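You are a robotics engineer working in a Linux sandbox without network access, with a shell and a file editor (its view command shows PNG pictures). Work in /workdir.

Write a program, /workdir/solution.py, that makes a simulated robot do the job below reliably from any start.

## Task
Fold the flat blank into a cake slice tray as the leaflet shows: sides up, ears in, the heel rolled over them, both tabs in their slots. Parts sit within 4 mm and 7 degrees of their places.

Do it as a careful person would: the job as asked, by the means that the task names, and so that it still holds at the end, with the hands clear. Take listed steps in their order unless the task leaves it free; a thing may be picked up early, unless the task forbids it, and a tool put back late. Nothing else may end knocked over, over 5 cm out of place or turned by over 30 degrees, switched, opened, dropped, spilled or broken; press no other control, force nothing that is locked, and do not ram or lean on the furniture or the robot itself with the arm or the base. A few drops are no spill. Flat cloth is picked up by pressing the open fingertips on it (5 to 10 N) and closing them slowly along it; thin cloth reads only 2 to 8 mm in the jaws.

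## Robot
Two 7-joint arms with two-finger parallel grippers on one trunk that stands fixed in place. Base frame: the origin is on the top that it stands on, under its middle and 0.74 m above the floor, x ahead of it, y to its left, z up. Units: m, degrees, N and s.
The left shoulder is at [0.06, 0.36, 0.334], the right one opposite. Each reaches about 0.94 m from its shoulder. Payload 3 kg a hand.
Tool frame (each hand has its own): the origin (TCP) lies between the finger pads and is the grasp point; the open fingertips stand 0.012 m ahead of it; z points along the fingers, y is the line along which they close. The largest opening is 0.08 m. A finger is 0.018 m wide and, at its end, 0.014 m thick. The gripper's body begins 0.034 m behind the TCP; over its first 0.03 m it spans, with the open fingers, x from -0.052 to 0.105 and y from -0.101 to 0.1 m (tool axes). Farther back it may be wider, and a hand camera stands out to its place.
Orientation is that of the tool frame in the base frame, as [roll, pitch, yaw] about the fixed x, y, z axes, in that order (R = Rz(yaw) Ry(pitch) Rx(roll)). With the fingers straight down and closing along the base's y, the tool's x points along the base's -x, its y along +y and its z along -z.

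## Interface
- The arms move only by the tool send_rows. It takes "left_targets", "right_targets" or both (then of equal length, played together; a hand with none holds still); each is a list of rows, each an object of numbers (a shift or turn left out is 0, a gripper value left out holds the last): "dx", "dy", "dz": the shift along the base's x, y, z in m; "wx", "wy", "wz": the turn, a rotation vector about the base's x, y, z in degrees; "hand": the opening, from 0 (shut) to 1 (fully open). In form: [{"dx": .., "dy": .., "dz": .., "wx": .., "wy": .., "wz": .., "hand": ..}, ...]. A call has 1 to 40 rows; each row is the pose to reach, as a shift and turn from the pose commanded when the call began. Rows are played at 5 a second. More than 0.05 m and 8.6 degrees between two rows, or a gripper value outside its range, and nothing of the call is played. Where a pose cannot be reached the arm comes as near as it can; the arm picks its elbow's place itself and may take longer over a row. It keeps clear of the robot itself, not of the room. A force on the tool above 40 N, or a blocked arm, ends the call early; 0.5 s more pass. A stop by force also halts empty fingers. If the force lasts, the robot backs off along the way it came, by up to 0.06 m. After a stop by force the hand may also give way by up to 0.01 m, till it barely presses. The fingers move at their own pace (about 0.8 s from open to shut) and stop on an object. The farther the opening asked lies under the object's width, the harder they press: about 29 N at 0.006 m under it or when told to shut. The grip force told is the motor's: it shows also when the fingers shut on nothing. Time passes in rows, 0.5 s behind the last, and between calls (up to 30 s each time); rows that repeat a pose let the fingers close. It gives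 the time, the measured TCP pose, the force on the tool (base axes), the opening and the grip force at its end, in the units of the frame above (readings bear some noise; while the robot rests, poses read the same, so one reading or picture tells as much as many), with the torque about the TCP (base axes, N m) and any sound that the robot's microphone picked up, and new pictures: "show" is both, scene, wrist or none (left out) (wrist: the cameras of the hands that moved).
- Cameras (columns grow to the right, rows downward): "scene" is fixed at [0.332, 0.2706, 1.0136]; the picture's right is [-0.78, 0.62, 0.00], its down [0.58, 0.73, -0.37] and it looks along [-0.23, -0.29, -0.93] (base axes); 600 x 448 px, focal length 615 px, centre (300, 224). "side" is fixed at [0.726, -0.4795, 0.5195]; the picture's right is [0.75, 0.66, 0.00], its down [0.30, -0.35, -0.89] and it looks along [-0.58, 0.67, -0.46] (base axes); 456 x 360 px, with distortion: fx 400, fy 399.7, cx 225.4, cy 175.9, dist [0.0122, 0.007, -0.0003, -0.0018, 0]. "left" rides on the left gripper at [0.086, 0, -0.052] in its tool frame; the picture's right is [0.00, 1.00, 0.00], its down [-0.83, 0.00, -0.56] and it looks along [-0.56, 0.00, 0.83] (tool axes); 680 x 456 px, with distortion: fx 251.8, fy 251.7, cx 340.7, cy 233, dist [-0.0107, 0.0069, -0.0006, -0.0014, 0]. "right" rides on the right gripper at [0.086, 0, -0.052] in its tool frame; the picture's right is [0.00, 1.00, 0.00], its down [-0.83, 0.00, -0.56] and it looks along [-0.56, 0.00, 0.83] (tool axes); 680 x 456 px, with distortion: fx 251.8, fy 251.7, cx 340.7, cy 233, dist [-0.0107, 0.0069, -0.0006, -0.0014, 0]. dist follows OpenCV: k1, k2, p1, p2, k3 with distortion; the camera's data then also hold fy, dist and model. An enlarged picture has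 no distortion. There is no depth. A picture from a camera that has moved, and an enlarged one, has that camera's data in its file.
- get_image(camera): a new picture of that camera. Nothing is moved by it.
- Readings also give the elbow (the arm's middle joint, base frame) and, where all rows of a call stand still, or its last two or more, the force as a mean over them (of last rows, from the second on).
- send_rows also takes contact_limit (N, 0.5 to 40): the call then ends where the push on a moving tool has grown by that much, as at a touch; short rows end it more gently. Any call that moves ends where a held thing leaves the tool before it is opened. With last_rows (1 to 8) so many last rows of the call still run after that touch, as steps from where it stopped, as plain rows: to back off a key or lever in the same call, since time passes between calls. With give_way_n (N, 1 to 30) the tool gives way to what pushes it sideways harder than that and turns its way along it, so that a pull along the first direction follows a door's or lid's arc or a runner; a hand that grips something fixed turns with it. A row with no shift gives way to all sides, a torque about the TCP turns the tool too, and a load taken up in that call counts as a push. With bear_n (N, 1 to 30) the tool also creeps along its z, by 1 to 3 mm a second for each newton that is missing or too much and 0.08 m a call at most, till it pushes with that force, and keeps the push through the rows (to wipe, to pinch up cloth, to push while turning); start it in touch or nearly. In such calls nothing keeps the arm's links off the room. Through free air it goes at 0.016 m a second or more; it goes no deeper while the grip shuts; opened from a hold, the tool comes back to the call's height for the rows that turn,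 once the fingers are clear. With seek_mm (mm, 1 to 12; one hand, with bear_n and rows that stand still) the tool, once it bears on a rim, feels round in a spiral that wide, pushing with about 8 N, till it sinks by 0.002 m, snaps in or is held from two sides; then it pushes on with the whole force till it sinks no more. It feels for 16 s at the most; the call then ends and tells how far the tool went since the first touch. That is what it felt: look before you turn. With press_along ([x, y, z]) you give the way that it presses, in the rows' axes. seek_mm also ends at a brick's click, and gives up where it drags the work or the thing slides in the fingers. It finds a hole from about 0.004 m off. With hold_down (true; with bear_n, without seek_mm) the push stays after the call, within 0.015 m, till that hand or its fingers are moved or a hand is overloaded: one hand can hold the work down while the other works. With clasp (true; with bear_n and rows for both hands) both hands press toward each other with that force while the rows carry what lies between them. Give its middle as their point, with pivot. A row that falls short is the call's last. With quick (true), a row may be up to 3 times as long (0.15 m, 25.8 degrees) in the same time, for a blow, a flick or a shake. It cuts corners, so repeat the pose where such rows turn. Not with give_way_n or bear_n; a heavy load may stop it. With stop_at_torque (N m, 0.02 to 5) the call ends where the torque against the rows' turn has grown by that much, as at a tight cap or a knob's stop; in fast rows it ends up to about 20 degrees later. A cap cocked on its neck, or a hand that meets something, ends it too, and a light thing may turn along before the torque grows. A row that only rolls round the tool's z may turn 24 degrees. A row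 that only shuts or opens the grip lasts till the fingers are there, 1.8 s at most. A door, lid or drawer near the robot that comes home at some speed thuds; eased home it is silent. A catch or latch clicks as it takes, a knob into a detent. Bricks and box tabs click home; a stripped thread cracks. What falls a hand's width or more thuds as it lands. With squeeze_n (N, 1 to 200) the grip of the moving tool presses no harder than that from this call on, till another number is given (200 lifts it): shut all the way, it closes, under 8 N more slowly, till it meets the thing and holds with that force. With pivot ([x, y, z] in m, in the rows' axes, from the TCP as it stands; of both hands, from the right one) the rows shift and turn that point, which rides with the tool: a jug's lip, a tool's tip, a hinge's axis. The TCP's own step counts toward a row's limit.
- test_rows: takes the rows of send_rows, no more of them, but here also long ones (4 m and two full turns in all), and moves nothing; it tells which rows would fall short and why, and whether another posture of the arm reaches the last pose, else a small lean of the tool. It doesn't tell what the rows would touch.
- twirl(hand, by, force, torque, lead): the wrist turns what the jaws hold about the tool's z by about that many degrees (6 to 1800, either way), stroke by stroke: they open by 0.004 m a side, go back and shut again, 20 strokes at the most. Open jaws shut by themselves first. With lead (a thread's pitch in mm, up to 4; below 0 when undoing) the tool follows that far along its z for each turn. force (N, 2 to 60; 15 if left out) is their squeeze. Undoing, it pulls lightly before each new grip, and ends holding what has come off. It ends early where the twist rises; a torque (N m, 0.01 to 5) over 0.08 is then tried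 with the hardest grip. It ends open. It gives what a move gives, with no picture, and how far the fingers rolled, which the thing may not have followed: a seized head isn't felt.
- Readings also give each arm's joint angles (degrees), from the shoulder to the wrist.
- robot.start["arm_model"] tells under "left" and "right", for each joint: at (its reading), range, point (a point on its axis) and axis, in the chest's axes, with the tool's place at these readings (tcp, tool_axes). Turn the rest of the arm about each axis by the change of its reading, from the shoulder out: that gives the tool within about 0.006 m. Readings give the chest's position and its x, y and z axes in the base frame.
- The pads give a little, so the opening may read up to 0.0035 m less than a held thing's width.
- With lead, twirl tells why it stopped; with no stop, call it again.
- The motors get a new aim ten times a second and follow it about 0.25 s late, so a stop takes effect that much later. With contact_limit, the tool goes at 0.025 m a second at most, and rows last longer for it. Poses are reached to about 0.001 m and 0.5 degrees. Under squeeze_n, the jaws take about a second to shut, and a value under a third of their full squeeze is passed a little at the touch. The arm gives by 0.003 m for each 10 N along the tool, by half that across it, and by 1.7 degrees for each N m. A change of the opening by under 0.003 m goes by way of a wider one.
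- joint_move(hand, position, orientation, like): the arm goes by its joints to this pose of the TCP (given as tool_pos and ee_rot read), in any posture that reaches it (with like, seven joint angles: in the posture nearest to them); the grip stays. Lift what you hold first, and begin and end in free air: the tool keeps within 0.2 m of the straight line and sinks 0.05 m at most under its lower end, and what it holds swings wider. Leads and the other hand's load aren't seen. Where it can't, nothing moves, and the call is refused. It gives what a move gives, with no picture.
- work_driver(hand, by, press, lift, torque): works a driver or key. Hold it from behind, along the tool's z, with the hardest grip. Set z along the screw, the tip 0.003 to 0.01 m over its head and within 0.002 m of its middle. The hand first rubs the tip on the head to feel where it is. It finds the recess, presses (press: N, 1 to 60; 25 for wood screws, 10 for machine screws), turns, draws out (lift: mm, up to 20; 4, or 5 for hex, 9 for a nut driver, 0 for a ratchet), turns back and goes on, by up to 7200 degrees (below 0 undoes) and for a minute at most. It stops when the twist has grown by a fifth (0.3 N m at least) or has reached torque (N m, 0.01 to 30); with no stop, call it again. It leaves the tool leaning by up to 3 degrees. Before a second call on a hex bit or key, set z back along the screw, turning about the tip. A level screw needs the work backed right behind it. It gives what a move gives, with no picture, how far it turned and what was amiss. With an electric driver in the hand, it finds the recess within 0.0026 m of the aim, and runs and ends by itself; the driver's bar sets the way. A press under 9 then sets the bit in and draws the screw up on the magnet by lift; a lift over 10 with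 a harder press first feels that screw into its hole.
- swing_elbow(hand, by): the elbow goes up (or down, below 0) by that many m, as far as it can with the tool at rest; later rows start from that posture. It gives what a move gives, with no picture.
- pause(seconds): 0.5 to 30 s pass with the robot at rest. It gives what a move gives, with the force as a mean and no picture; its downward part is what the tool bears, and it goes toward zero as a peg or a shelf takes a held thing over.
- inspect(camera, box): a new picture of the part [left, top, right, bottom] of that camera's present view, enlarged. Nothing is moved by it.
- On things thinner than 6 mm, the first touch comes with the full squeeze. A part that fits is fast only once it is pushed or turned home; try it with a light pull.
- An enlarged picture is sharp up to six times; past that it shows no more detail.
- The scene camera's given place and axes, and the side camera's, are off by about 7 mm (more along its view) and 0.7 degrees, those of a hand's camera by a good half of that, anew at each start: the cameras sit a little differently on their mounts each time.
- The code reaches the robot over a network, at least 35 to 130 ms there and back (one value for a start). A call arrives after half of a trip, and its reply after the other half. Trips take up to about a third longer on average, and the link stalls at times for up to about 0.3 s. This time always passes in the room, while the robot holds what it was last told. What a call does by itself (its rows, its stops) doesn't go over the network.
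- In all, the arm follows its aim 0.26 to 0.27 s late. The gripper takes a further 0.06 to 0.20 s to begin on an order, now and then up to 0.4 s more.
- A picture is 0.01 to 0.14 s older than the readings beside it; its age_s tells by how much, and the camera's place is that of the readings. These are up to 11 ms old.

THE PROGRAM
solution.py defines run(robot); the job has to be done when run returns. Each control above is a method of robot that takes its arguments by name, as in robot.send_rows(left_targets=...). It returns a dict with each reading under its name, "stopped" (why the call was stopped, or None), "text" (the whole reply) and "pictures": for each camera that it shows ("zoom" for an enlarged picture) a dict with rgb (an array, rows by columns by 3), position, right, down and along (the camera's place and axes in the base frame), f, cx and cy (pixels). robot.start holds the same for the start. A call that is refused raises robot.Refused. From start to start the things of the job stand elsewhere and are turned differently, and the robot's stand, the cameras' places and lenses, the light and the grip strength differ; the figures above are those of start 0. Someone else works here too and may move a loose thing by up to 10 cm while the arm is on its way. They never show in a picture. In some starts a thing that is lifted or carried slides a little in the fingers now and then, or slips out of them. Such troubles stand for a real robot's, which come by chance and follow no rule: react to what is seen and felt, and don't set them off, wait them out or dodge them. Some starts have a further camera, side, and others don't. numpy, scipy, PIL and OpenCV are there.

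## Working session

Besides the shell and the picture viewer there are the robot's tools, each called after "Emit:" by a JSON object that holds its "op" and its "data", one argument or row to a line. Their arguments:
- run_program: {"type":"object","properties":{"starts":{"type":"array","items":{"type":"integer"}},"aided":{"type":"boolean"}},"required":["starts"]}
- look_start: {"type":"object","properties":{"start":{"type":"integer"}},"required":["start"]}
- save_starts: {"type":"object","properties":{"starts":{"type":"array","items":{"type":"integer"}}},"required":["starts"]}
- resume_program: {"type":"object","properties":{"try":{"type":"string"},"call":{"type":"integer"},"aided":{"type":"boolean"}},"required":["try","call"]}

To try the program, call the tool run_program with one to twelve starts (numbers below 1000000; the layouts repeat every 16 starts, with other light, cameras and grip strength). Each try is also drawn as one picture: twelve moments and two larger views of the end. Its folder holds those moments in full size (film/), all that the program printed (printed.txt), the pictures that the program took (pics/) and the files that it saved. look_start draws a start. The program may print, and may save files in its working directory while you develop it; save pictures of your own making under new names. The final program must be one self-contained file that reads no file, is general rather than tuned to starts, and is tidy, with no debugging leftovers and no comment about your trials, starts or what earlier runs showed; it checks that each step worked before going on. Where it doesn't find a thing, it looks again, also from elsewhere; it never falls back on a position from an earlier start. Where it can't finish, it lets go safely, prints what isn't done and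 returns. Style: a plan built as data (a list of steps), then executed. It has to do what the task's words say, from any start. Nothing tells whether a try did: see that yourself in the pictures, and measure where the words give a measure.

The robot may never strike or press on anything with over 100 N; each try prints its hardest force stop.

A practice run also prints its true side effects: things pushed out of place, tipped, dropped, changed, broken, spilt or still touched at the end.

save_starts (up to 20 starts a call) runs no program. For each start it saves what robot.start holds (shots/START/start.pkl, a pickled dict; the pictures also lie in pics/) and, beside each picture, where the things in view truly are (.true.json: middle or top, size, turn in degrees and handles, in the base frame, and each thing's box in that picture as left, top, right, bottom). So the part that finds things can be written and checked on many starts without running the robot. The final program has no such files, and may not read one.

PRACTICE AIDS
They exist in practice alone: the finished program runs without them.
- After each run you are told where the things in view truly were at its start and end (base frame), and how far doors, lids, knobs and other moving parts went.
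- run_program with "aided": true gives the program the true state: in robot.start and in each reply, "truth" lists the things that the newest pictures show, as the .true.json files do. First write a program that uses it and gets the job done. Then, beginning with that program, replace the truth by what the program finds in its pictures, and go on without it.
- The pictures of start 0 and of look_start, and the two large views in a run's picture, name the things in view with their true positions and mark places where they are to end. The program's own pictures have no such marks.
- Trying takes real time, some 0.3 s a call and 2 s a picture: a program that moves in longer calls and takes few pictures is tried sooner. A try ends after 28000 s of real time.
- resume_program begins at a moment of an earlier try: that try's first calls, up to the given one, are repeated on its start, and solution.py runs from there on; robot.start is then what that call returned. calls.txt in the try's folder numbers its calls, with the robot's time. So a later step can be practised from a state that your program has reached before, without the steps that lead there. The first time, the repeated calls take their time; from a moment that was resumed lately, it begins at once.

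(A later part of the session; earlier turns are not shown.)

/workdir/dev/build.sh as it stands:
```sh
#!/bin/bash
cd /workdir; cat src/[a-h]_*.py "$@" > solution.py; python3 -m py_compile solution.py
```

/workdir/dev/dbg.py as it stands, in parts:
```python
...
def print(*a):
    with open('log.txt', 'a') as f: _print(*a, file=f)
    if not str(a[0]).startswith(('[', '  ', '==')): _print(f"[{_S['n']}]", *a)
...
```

```bash
cd /workdir; md5sum solution.py dev/keep/solution_089.py; ls runs/089_start1022; cat runs/089_start1022/printed.txt; head -c 1500 runs/089_start1022/calls.txt; grep -n -i "stop" runs/089_start1022/calls.txt | head
```

```text
d42f0a2c8cff660a7300fb9d9e1eff50  solution.py
d42f0a2c8cff660a7300fb9d9e1eff50  dev/keep/solution_089.py
calls.txt
film
film.png
pics
printed.txt
solution.py
fold the left side up: the left hand stopped in row 4 (right hand): the force on the tool passed its limit at 40 N (the readings are from after the stop); the commanded pose is now the measured one
fold the left side up: the left hand stopped in row 31 (right hand): the force on the tool passed its limit at 40 N (the readings are from after the stop); the commanded pose is now the measured one
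the tray is folded
1 3.0 s send_rows
2 4.0 s send_rows
3 4.0 s get_image
4 4.1 s get_image
5 9.7 s joint_move
6 11.8 s joint_move
7 11.8 s get_image
8 16.4 s joint_move
9 16.4 s get_image
10 20.2 s joint_move
11 23.0 s joint_move
12 23.1 s get_image
13 25.9 s joint_move
14 27.5 s joint_move
15 29.4 s joint_move
16 32.1 s joint_move
17 34.0 s joint_move
18 36.0 s joint_move
19 36.0 s get_image
20 38.3 s joint_move
21 38.4 s get_image
22 39.9 s joint_move
23 39.9 s get_image
24 42.7 s get_image
25 42.8 s get_image
26 45.8 s get_image
27 45.8 s get_image
28 76.3 s joint_move
29 78.8 s joint_move
30 81.9 s joint_move
31 83.5 s joint_move
32 85.0 s joint_move
33 85.0 s get_image
34 86.5 s send_rows
35 87.2 s send_rows
36 88.0 s send_rows
37 88.8 s send_rows
38 97.3 s send_rows
39 99.7 s send_rows
40 100.5 s send_rows
41 102.6 s send_rows
42 102.6 s get_image
43 107.3 s joint_move
44 108.3 s joint_move
45 108.4 s get_image
46 109.8 s send_rows
47 110.6 s send_rows
48 111.4 s send_rows
49 112.2 s send_rows
50 113.0 s send_rows
51 118.5 s send_rows
52 119.3 s send_rows
53 120.0 s send_rows
54 121.4 s send_rows
55 121.4 s get_image
56 122.2 s get_image
57 123.9 s send_rows
58 124.6 s send_rows
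59 125.4 s send_rows
60 126.2 s send_rows
61 126.9 s send_rows
62 127.7 s send_rows
63 128.8 s send_rows
64 129.6 s send_rows
65 130.4 s send_rows
66 131.7 s send_rows
67 131.8 s get_image
68 132.7 s get_image
69 134.3 s send_rows
70 135.1 s send_rows
71 135.9 s send_rows
72 136.6 s send_rows
73 137.4 s send_rows
```

View /workdir/runs/089_start1022/film.png

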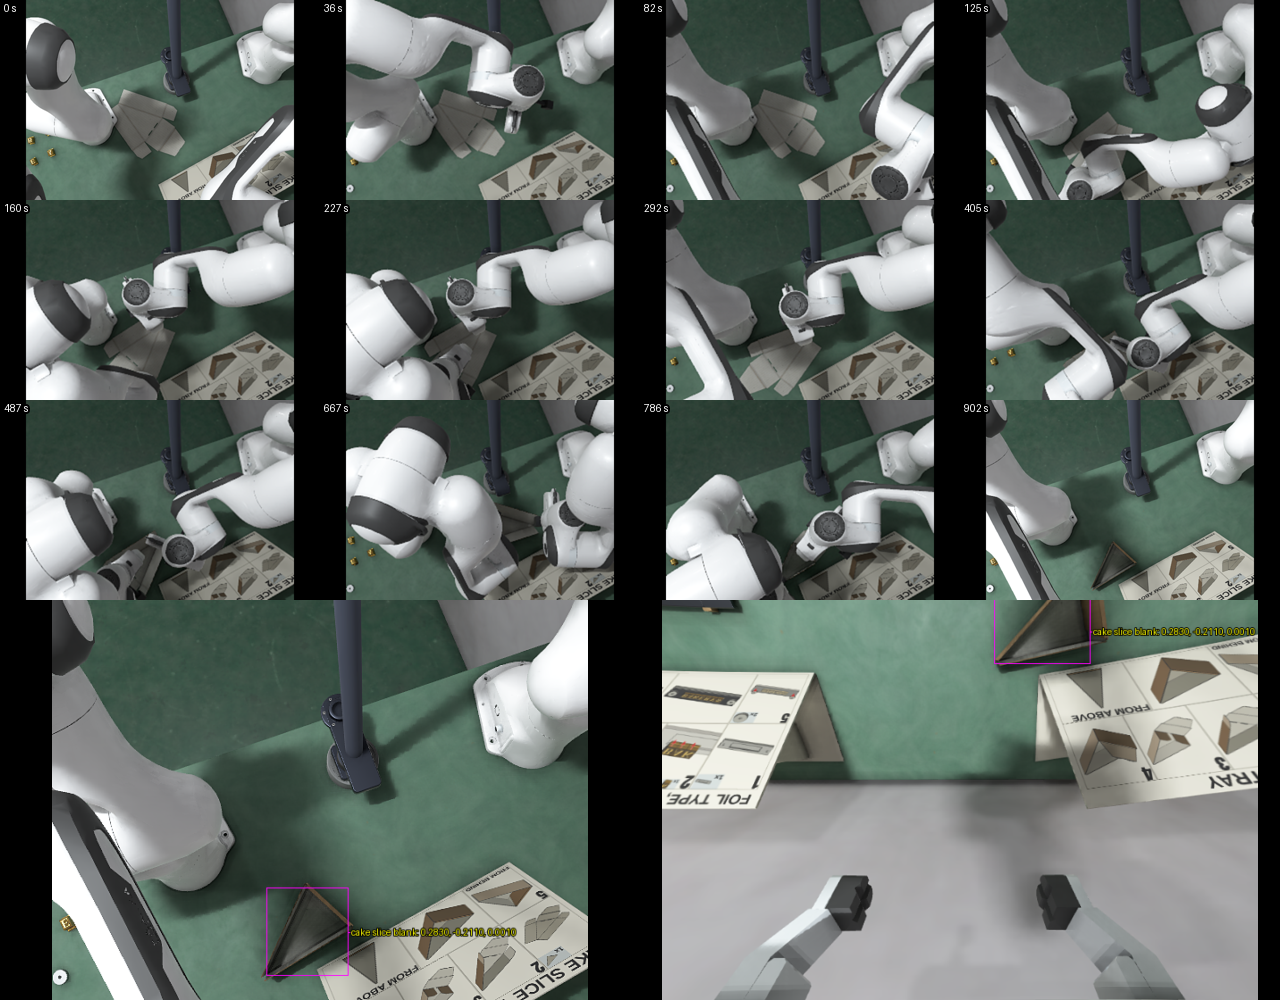

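```bash
cd /workdir; sed -n 74,190p runs/089_start1022/calls.txt | paste - - - - | column -t | head -60; ls runs/089_start1022/pics | head -70 | paste - - - - - -; ls runs/089_start1022/film; cat dev/xp.sh; cat dev/c.sh; cat dev/dbg.py
```

```text
000_left.json	000_left.png	000_right.json	000_right.png	000_scene.json	000_scene.png
000_side.json	000_side.png	003_scene.json	003_scene.png	004_side.json	004_side.png
008_left.json	008_left.png	011_left.json	011_left.png	015_left.json	015_left.png
024_right.json	024_right.png	026_right.json	026_right.png	028_right.json	028_right.png
029_scene.json	029_scene.png	030_side.json	030_side.png	031_scene.json	031_scene.png
032_side.json	032_side.png	040_left.json	040_left.png	052_left.json	052_left.png
056_left.json	056_left.png	067_left.json	067_left.png	068_left.json	068_left.png
080_left.json	080_left.png	081_left.json	081_left.png	093_left.json	093_left.png
103_right.json	103_right.png	104_left.json	104_left.png	111_left.json	111_left.png
112_right.json	112_right.png	125_left.json	125_left.png	126_right.json	126_right.png
138_left.json	138_left.png	139_right.json	139_right.png	140_scene.json	140_scene.png
141_side.json	141_side.png	145_right.json	145_right.png		
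00_0s.png
01_36s.png
02_82s.png
03_125s.png
04_160s.png
05_227s.png
06_292s.png
07_405s.png
08_487s.png
09_667s.png
10_786s.png
11_902s.png
#!/bin/bash
# xp.sh RUN STATECALL X.py: experiment(job) from a saved state, with the readings of the resumed call
cd /workdir; f=$(ls runs/$1*/state_$(printf %03d $2).txt | head -1)
printf "\n_CODE = '%s'\ndef run(robot):\n    job, at = _resume(robot, _CODE); job.rig.now.update({k: v for k, v in robot.start.items() if k != 'pictures'}); _S['ang'] = 1; _S['n'] = ${4:-$2}; experiment(job)\n" "$(cat $f)" > /tmp/res.py
dev/build.sh dev/dbg.py $3 /tmp/res.py; echo $f
c () 
{ 
    grep -v "^   true" runs/$1/log.txt | awk -v a=$2 -v b=$3 '{match($0,/\[[0-9]+\]/); n=substr($0,RSTART+1,RLENGTH-2)+0; if(n>=a&&n<=b)print}' | cut -c1-${4:-175}
}
cd /workdir; c "$@"


# ---- dev
import time as _t
np.set_printoptions(precision=3, suppress=True, linewidth=200)
_S = dict(n=0, truth={}, t0=_t.time(), job=None, verbose=1)
_print = print
def print(*a):
    with open('log.txt', 'a') as f: _print(*a, file=f)
    if not str(a[0]).startswith(('[', '  ', '==')): _print(f"[{_S['n']}]", *a)
_call = Rig.call
def _short(n): return ''.join(w[0] for w in n[17:].split()).upper()
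def _dcall(self, control, **a):
    try: r = _call(self, control, **a)
    except Trouble as t:
        print('REFUSED', t, {h: np.degrees(self.joints(h)).round().astype(int).tolist() for h in HANDS}, a.get('hand'), np.round(a.get('like', 0)).tolist(), np.round(a.get('position', 0), 3)); raise
    _S['n'] += 1
    for t in r.get('truth') or []:
        o = _S['truth'].get(t['name'])
        if t['name'] == 'leaflet' and abs(t['centre'][1]) > .5: continue
        if o and t['name'] == 'leaflet' and (o['centre'] != t['centre'] or o['yaw'] != t['yaw']): print(f"[{_S['n']}] LEAFLET MOVED", o['centre'], t['centre'], t['yaw'])
        _S['truth'][t['name']] = t
    if control == 'get_image' and _S.get('ang') and _true(): print('   true', np.nan_to_num(_true()[1], nan=-99).round(1))
    hand = a.get('hand') or next((h for h in HANDS if h + '_targets' in a), None)
    if hand and (_S['verbose'] or r['stopped']):
        B = _S['job'].card.frame; M = np.linalg.inv(B) @ self.pose(hand); p = (M[:3, 3] + TIP * M[:3, 2]) * 1000; F = B[:3, :3].T @ self.force(hand)
        s = f"  [{_S['n']}] {control[:4]} {hand[0]} n{len(a.get(hand + '_targets', []))}{' bear' if 'bear_n' in a else ''} p {p[0]:.1f} {p[1]:.1f} {p[2]:.1f} F {F[0]:.1f} {F[1]:.1f} {F[2]:.1f} g {self.gap(hand) * 1000:.1f}/{self.now[hand + '_grip_force']:.0f}"
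        if control == 'joint_move': s += f" q {np.degrees(self.joints(hand)).round().astype(int).tolist()} dq {np.abs(np.degrees(self.joints(hand)) - a['like']).max():.0f}"
        extra = [l for l in r['text'].split('\n') if l.strip() and not l.startswith(('left_', 'right_', 'time', 'chest', 'right joints', 'left joints', 'head pan', 'stops so far', 'stopped in'))]
        print(s + (f" STOP {r['stopped']}" if r['stopped'] else '') + (f' TEXT {extra}' if extra else ''))
    return r
Rig.call = _dcall
def _true():
    T = _S['truth']; t = T.get('cake slice blank')
    if not t: return None
    B = flat(*t['centre'][:2], t['yaw'] + 90) @ pose([-.0875, 0, 0])
    return B, np.array([T.get('cake slice blank ' + f, {}).get('now', np.nan) for f in FOLDS]), t['tilt']
_fit = fit
def fit(views, card, doubt, *a, **k):
    c, left, ag, cells = _fit(views, card, doubt, *a, **k); tr = _true()
    s = f"[{_S['n']}] fit {c.state[0]:.4f} {c.state[1]:.4f} {c.state[2]:.1f} moved {(np.linalg.inv(card.frame) @ c.frame)[:2, 3] * 1000} {c.state[2] - card.state[2]:.1f} folds {c.folds.round().astype(int)} agree {ag:.2f} {cells} stray {stray(views, c):.2f} doubt {left[0] * 1000:.1f} {left[1] * 1000:.1f} {left[2]:.1f}"
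    if tr:
        E = np.linalg.inv(tr[0] @ pose([.0875, 0, 0])) @ c.frame @ pose([.0875, 0, 0]); s += f" | err {E[0, 3] * 1000:.1f} {E[1, 3] * 1000:.1f} {yaw_of(E):.1f} true {np.nan_to_num(tr[1], nan=-99).round().astype(int)}" + (f' tilt {tr[2]}' if tr[2] else '')
    print(s.replace('  ', ' ').replace('  ', ' '))
    if len(a) > 2: print('   mounts', {n: (m * [1000, 1000, 1000, 1, 1, 1]).round(2).tolist() for n, m in _S['job'].rig.mounts.items()})
    return c, left, ag, cells
_WAYS = {'L': SIDE_WAYS[1], 'R': SIDE_WAYS[-1], 'ears': EARS_WAYS, 'heel': HEEL_WAYS}
def _wn(ways): return next(k for k, w in _WAYS.items() if w is ways)
_best = best_setup
def best_setup(room, card, ways, following, frames, *a):
    s = _best(room, card, ways, following, frames, *a)
    print(f"[{_S['n']}] setup {_wn(ways)} of {len(frames)}:", s and f"ease {s.ease * 1000:.0f} merit {s.merit * 1000:.0f} {s.frame[:2, 3]} {yaw_of(s.frame):.0f} tip {s.tip} {s.facing} way {ways[1].index(s.way)} " + str([np.degrees(q).round().astype(int).tolist() for q in s.postures.values()]), f"t {_t.time() - _S['t0']:.0f}")
    return s
_leaf = find_leaflet
def find_leaflet(views):
    T, s = _leaf(views); print(f"[{_S['n']}] leaflet {T[:2, 3]} {yaw_of(T):.0f} score {s:.2f}"); return T, s
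_fc = find_card
def find_card(views, card, *a):
    p, s = _fc(views, card, *a); print(f"[{_S['n']}] find_card {p} score {s:.2f}"); return p, s
_leg = Job.leg
def _dleg(self, frames, ways):
    r = _leg(self, frames, ways)
    if not r: print("  no leg"); return r
    print(f"[{_S['n']}] leg {r[0]} way {ways.index(r[1])}/{len(ways)} steps {len(r[3])}/{len(frames)} to {r[3][-1][:2, 3]} {yaw_of(r[3][-1]):.0f} q {np.degrees(r[2][0]).round().astype(int).tolist()}"); return r
Job.leg = _dleg
_sc = Job.scout
def _dsc(self):
    r = _sc(self); print(f"[{_S['n']}] scout {self.room.sides}"); return r
Job.scout = _dsc
_init = Job.__init__
def _dinit(self, robot):
    _S['job'] = self; _init(self, robot)
Job.__init__ = _dinit
_rec = Job.recover
def _drec(self, t):
    try: return _rec(self, t)
    except Trouble: raise
    except Exception:
        import traceback; print('CRASH', traceback.format_exc()); raise
Job.recover = _drec

import pickle as _p, base64 as _b
def _wrap(i, name, step):
    def f(job, *a):
        print(f"== [{_S['n']}] {name} t {_t.time() - _S['t0']:.0f}"); _S['ang'] = i >= 7
        su = job.setup and dict(vars(job.setup), ways=_wn(job.setup.ways), way=job.setup.ways[1].index(job.setup.way))
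        st = dict(at=i, n=_S['n'], state=job.card.state, loose=job.loose, gripping=job.gripping, setup=su, leaflet=job.room.leaflet, table=job.room.table,
                  mounts=job.rig.mounts, clicks=job.rig.clicks, at_work=job.at_work, now={k: v for k, v in job.rig.now.items() if k not in ('pictures', 'truth', 'text')})
        open(f"state_{_S['n']:03d}.txt", 'w').write(_b.b64encode(_p.dumps(st)).decode())
        try: return step(job, *a)
        except Trouble: raise
        except Exception:
            import traceback; print('CRASH', traceback.format_exc()); raise
    return f
PLAN = [(n, _wrap(i, n, s), a, b) for i, (n, s, a, b) in enumerate(PLAN)]
def _resume(robot, code):
    st = _p.loads(_b.b64decode(code))
    class R:
        start = dict(st['now'], pictures=dict.fromkeys(st['mounts']))
        def __getattr__(self, k): return getattr(robot, k)
    job = Job(R()); job.card.state[:] = st['state']; job.loose = st['loose']; job.gripping = st['gripping']; job.room.leaflet = st['leaflet']; job.room.table = st['table']; job.rig.mounts = st['mounts']; job.rig.clicks = st['clicks']; job.at_work = st.get('at_work', job.at_work)
    if st['setup']:
        job.setup = Setup.__new__(Setup); w = _WAYS[st['setup']['ways']]; vars(job.setup).update(st['setup'], ways=w, way=w[1][st['setup']['way']])
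    _S['n'] = st['n']; return job, st['at']
def where(job, tag='', cam=None):
    job.rig.view(cam or 'scene'); B, f, tilt = _true(); E = np.linalg.inv(job.card.frame) @ B
    print(f'where {tag}: heel', (E[:2, 3] * 1000).round(1), 'tip', ((E @ [.175, 0, 0, 1])[:2] * 1000 - [175, 0]).round(1), f'yaw {yaw_of(E):.0f}', np.nan_to_num(f, nan=-99).round(), 'tilt', tilt)bash: column: command not found
```

```bash
cd /workdir; grep -h -i "stopped\|STOP" runs/088_*/log.txt | head -20
```

```text
  [245] send r n21 p 6.2 -0.8 32.7 F 0.9 -0.4 1.8 g 19.4/1 STOP stopped in row 21 (right hand): the held thing left the tool; the commanded pose is now the measured one
  [249] send r n1 p 5.7 0.1 31.9 F -0.5 0.6 0.9 g 15.9/2 STOP stopped in row 1 (right hand): the held thing left the tool; the commanded pose is now the measured one
  [255] send r n12 p 0.1 -0.2 34.1 F -0.6 -0.8 1.6 g 6.3/14 STOP stopped in row 6 (left hand): the force on the tool passed its limit at 40 N (the readings are from after the stop); the commanded pose is now the measured one
  [214] send r n21 p 6.0 0.2 32.3 F -0.7 0.4 0.4 g 16.0/2 STOP stopped in row 21 (right hand): the held thing left the tool; the commanded pose is now the measured one
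  [247] send r n12 p 0.8 0.3 34.0 F 0.8 0.5 1.9 g 10.1/20 STOP stopped in row 6 (left hand): the force on the tool passed its limit at 40 N (the readings are from after the stop); the commanded pose is now the measured one
  [222] send r n39 p -48.2 -23.1 41.5 F -1.7 -0.6 0.0 g 80.0/0 STOP stopped in row 37 (left hand): the force on the tool passed its limit at 40 N (the readings are from after the stop); the commanded pose is now the measured one
turn the right ear in: the right hand stopped in row 37 (left hand): the force on the tool passed its limit at 40 N (the readings are from after the stop); the commanded pose is now the measured one
  [363] send l n34 p 36.8 6.5 3.5 F -1.2 0.1 1.5 g 79.8/0 STOP stopped in row 28 (left hand): the force on the tool passed its limit at 40 N (the readings are from after the stop); the commanded pose is now the measured one
```

```bash
cd /workdir; md5sum solution.py; sed -n 74,185p runs/089_start1022/calls.txt | sed 's/send_rows/rows/; s/joint_move/jm/; s/get_image/img/' | paste - - - - - -; python3 - <<'E'
from PIL import Image
import glob
r='runs/089_start1022/'
ims=[Image.open(r+'film/04_160s.png'),Image.open(r+'film/05_227s.png'),Image.open(r+'pics/111_left.png'),Image.open(r+'pics/112_right.png')]
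W=sum(i.width for i in ims[2:]);H=ims[0].height+ims[2].height
o=Image.new('RGB',(W,H));o.paste(ims[0],(0,0));o.paste(ims[1],(680,0));o.paste(ims[2],(0,ims[0].height));o.paste(ims[3],(680,ims[0].height));o.save('view/s1022.png');print(o.size)
E
```

```text
d42f0a2c8cff660a7300fb9d9e1eff50  solution.py
74 138.4 s rows	75 139.1 s rows	76 139.9 s rows	77 141.2 s rows	78 141.3 s img	79 145.9 s jm
80 147.0 s jm	81 147.9 s jm	82 159.8 s jm	83 161.4 s jm	84 163.1 s jm	85 164.7 s jm
86 164.7 s img	87 164.8 s img	88 166.1 s rows	89 166.9 s rows	90 167.7 s rows	91 168.5 s rows
92 169.8 s rows	93 169.8 s img	94 169.8 s img	95 170.8 s rows	96 171.9 s rows	97 172.9 s rows
98 173.7 s rows	99 174.4 s rows	100 175.2 s rows	101 176.9 s rows	102 181.9 s rows	103 186.9 s rows
104 188.2 s rows	105 190.4 s rows	106 190.4 s img	107 190.5 s img	108 192.1 s rows	109 193.3 s rows
110 194.7 s rows	111 196.4 s rows	112 201.4 s rows	113 206.4 s rows	114 207.6 s rows	115 208.5 s rows
116 209.9 s rows	117 209.9 s img	118 210.0 s img	119 211.1 s img	120 211.2 s img	121 227.4 s jm
122 228.8 s jm	123 228.9 s img	124 228.9 s img	125 230.3 s rows	126 231.1 s rows	127 231.8 s rows
128 232.6 s rows	129 233.3 s rows	130 234.1 s rows	131 234.1 s img	132 234.2 s img	133 236.7 s rows
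134 243.3 s rows	135 244.3 s rows	136 245.6 s rows	137 245.7 s img	138 245.8 s img	139 246.8 s img
140 246.9 s img	141 273.8 s jm	142 275.3 s jm	143 276.8 s jm	144 278.0 s jm	145 279.7 s jm
146 281.4 s jm	147 282.4 s jm	148 292.4 s jm	149 294.2 s jm	150 295.9 s jm	151 297.7 s jm
152 298.9 s jm	153 300.0 s jm	154 300.1 s img	155 300.1 s img	156 301.5 s rows	157 302.3 s rows
158 303.0 s rows	159 303.8 s rows	160 304.6 s rows	161 304.6 s img	162 304.6 s img	163 307.1 s rows
164 315.4 s rows	165 318.6 s rows	166 319.4 s rows	167 320.4 s rows	168 321.2 s rows	169 321.2 s img
170 321.3 s img	171 322.5 s img	172 322.5 s img	173 340.7 s rows	174 351.3 s jm	175 353.2 s jm
176 354.7 s jm	177 356.8 s jm	178 358.8 s jm	179 360.8 s jm	180 362.5 s jm	181 363.8 s jm
182 364.9 s jm	183 365.0 s img	184 366.4 s rows	185 367.2 s rows		
(1360, 856)
```

View /workdir/view/s1022.png

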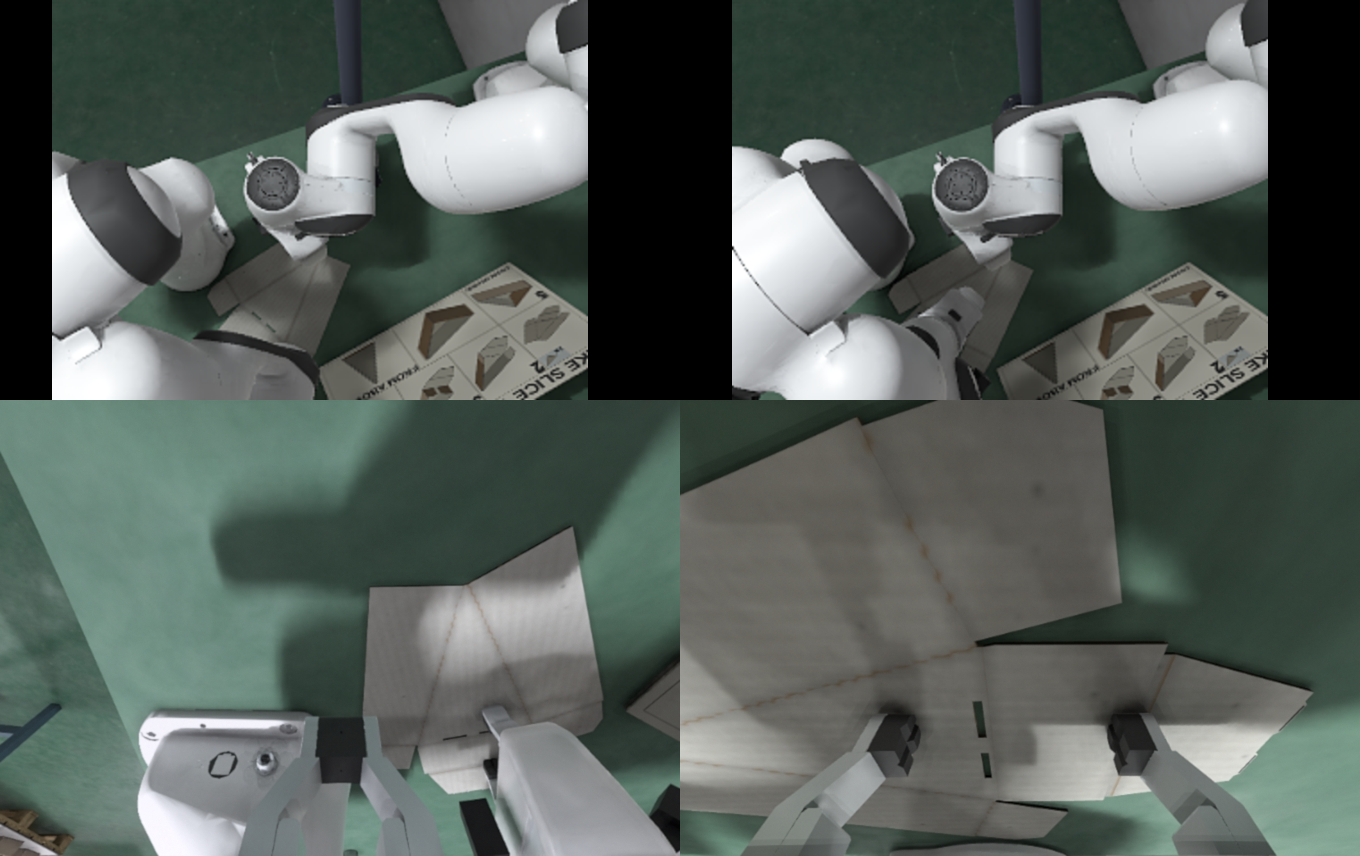

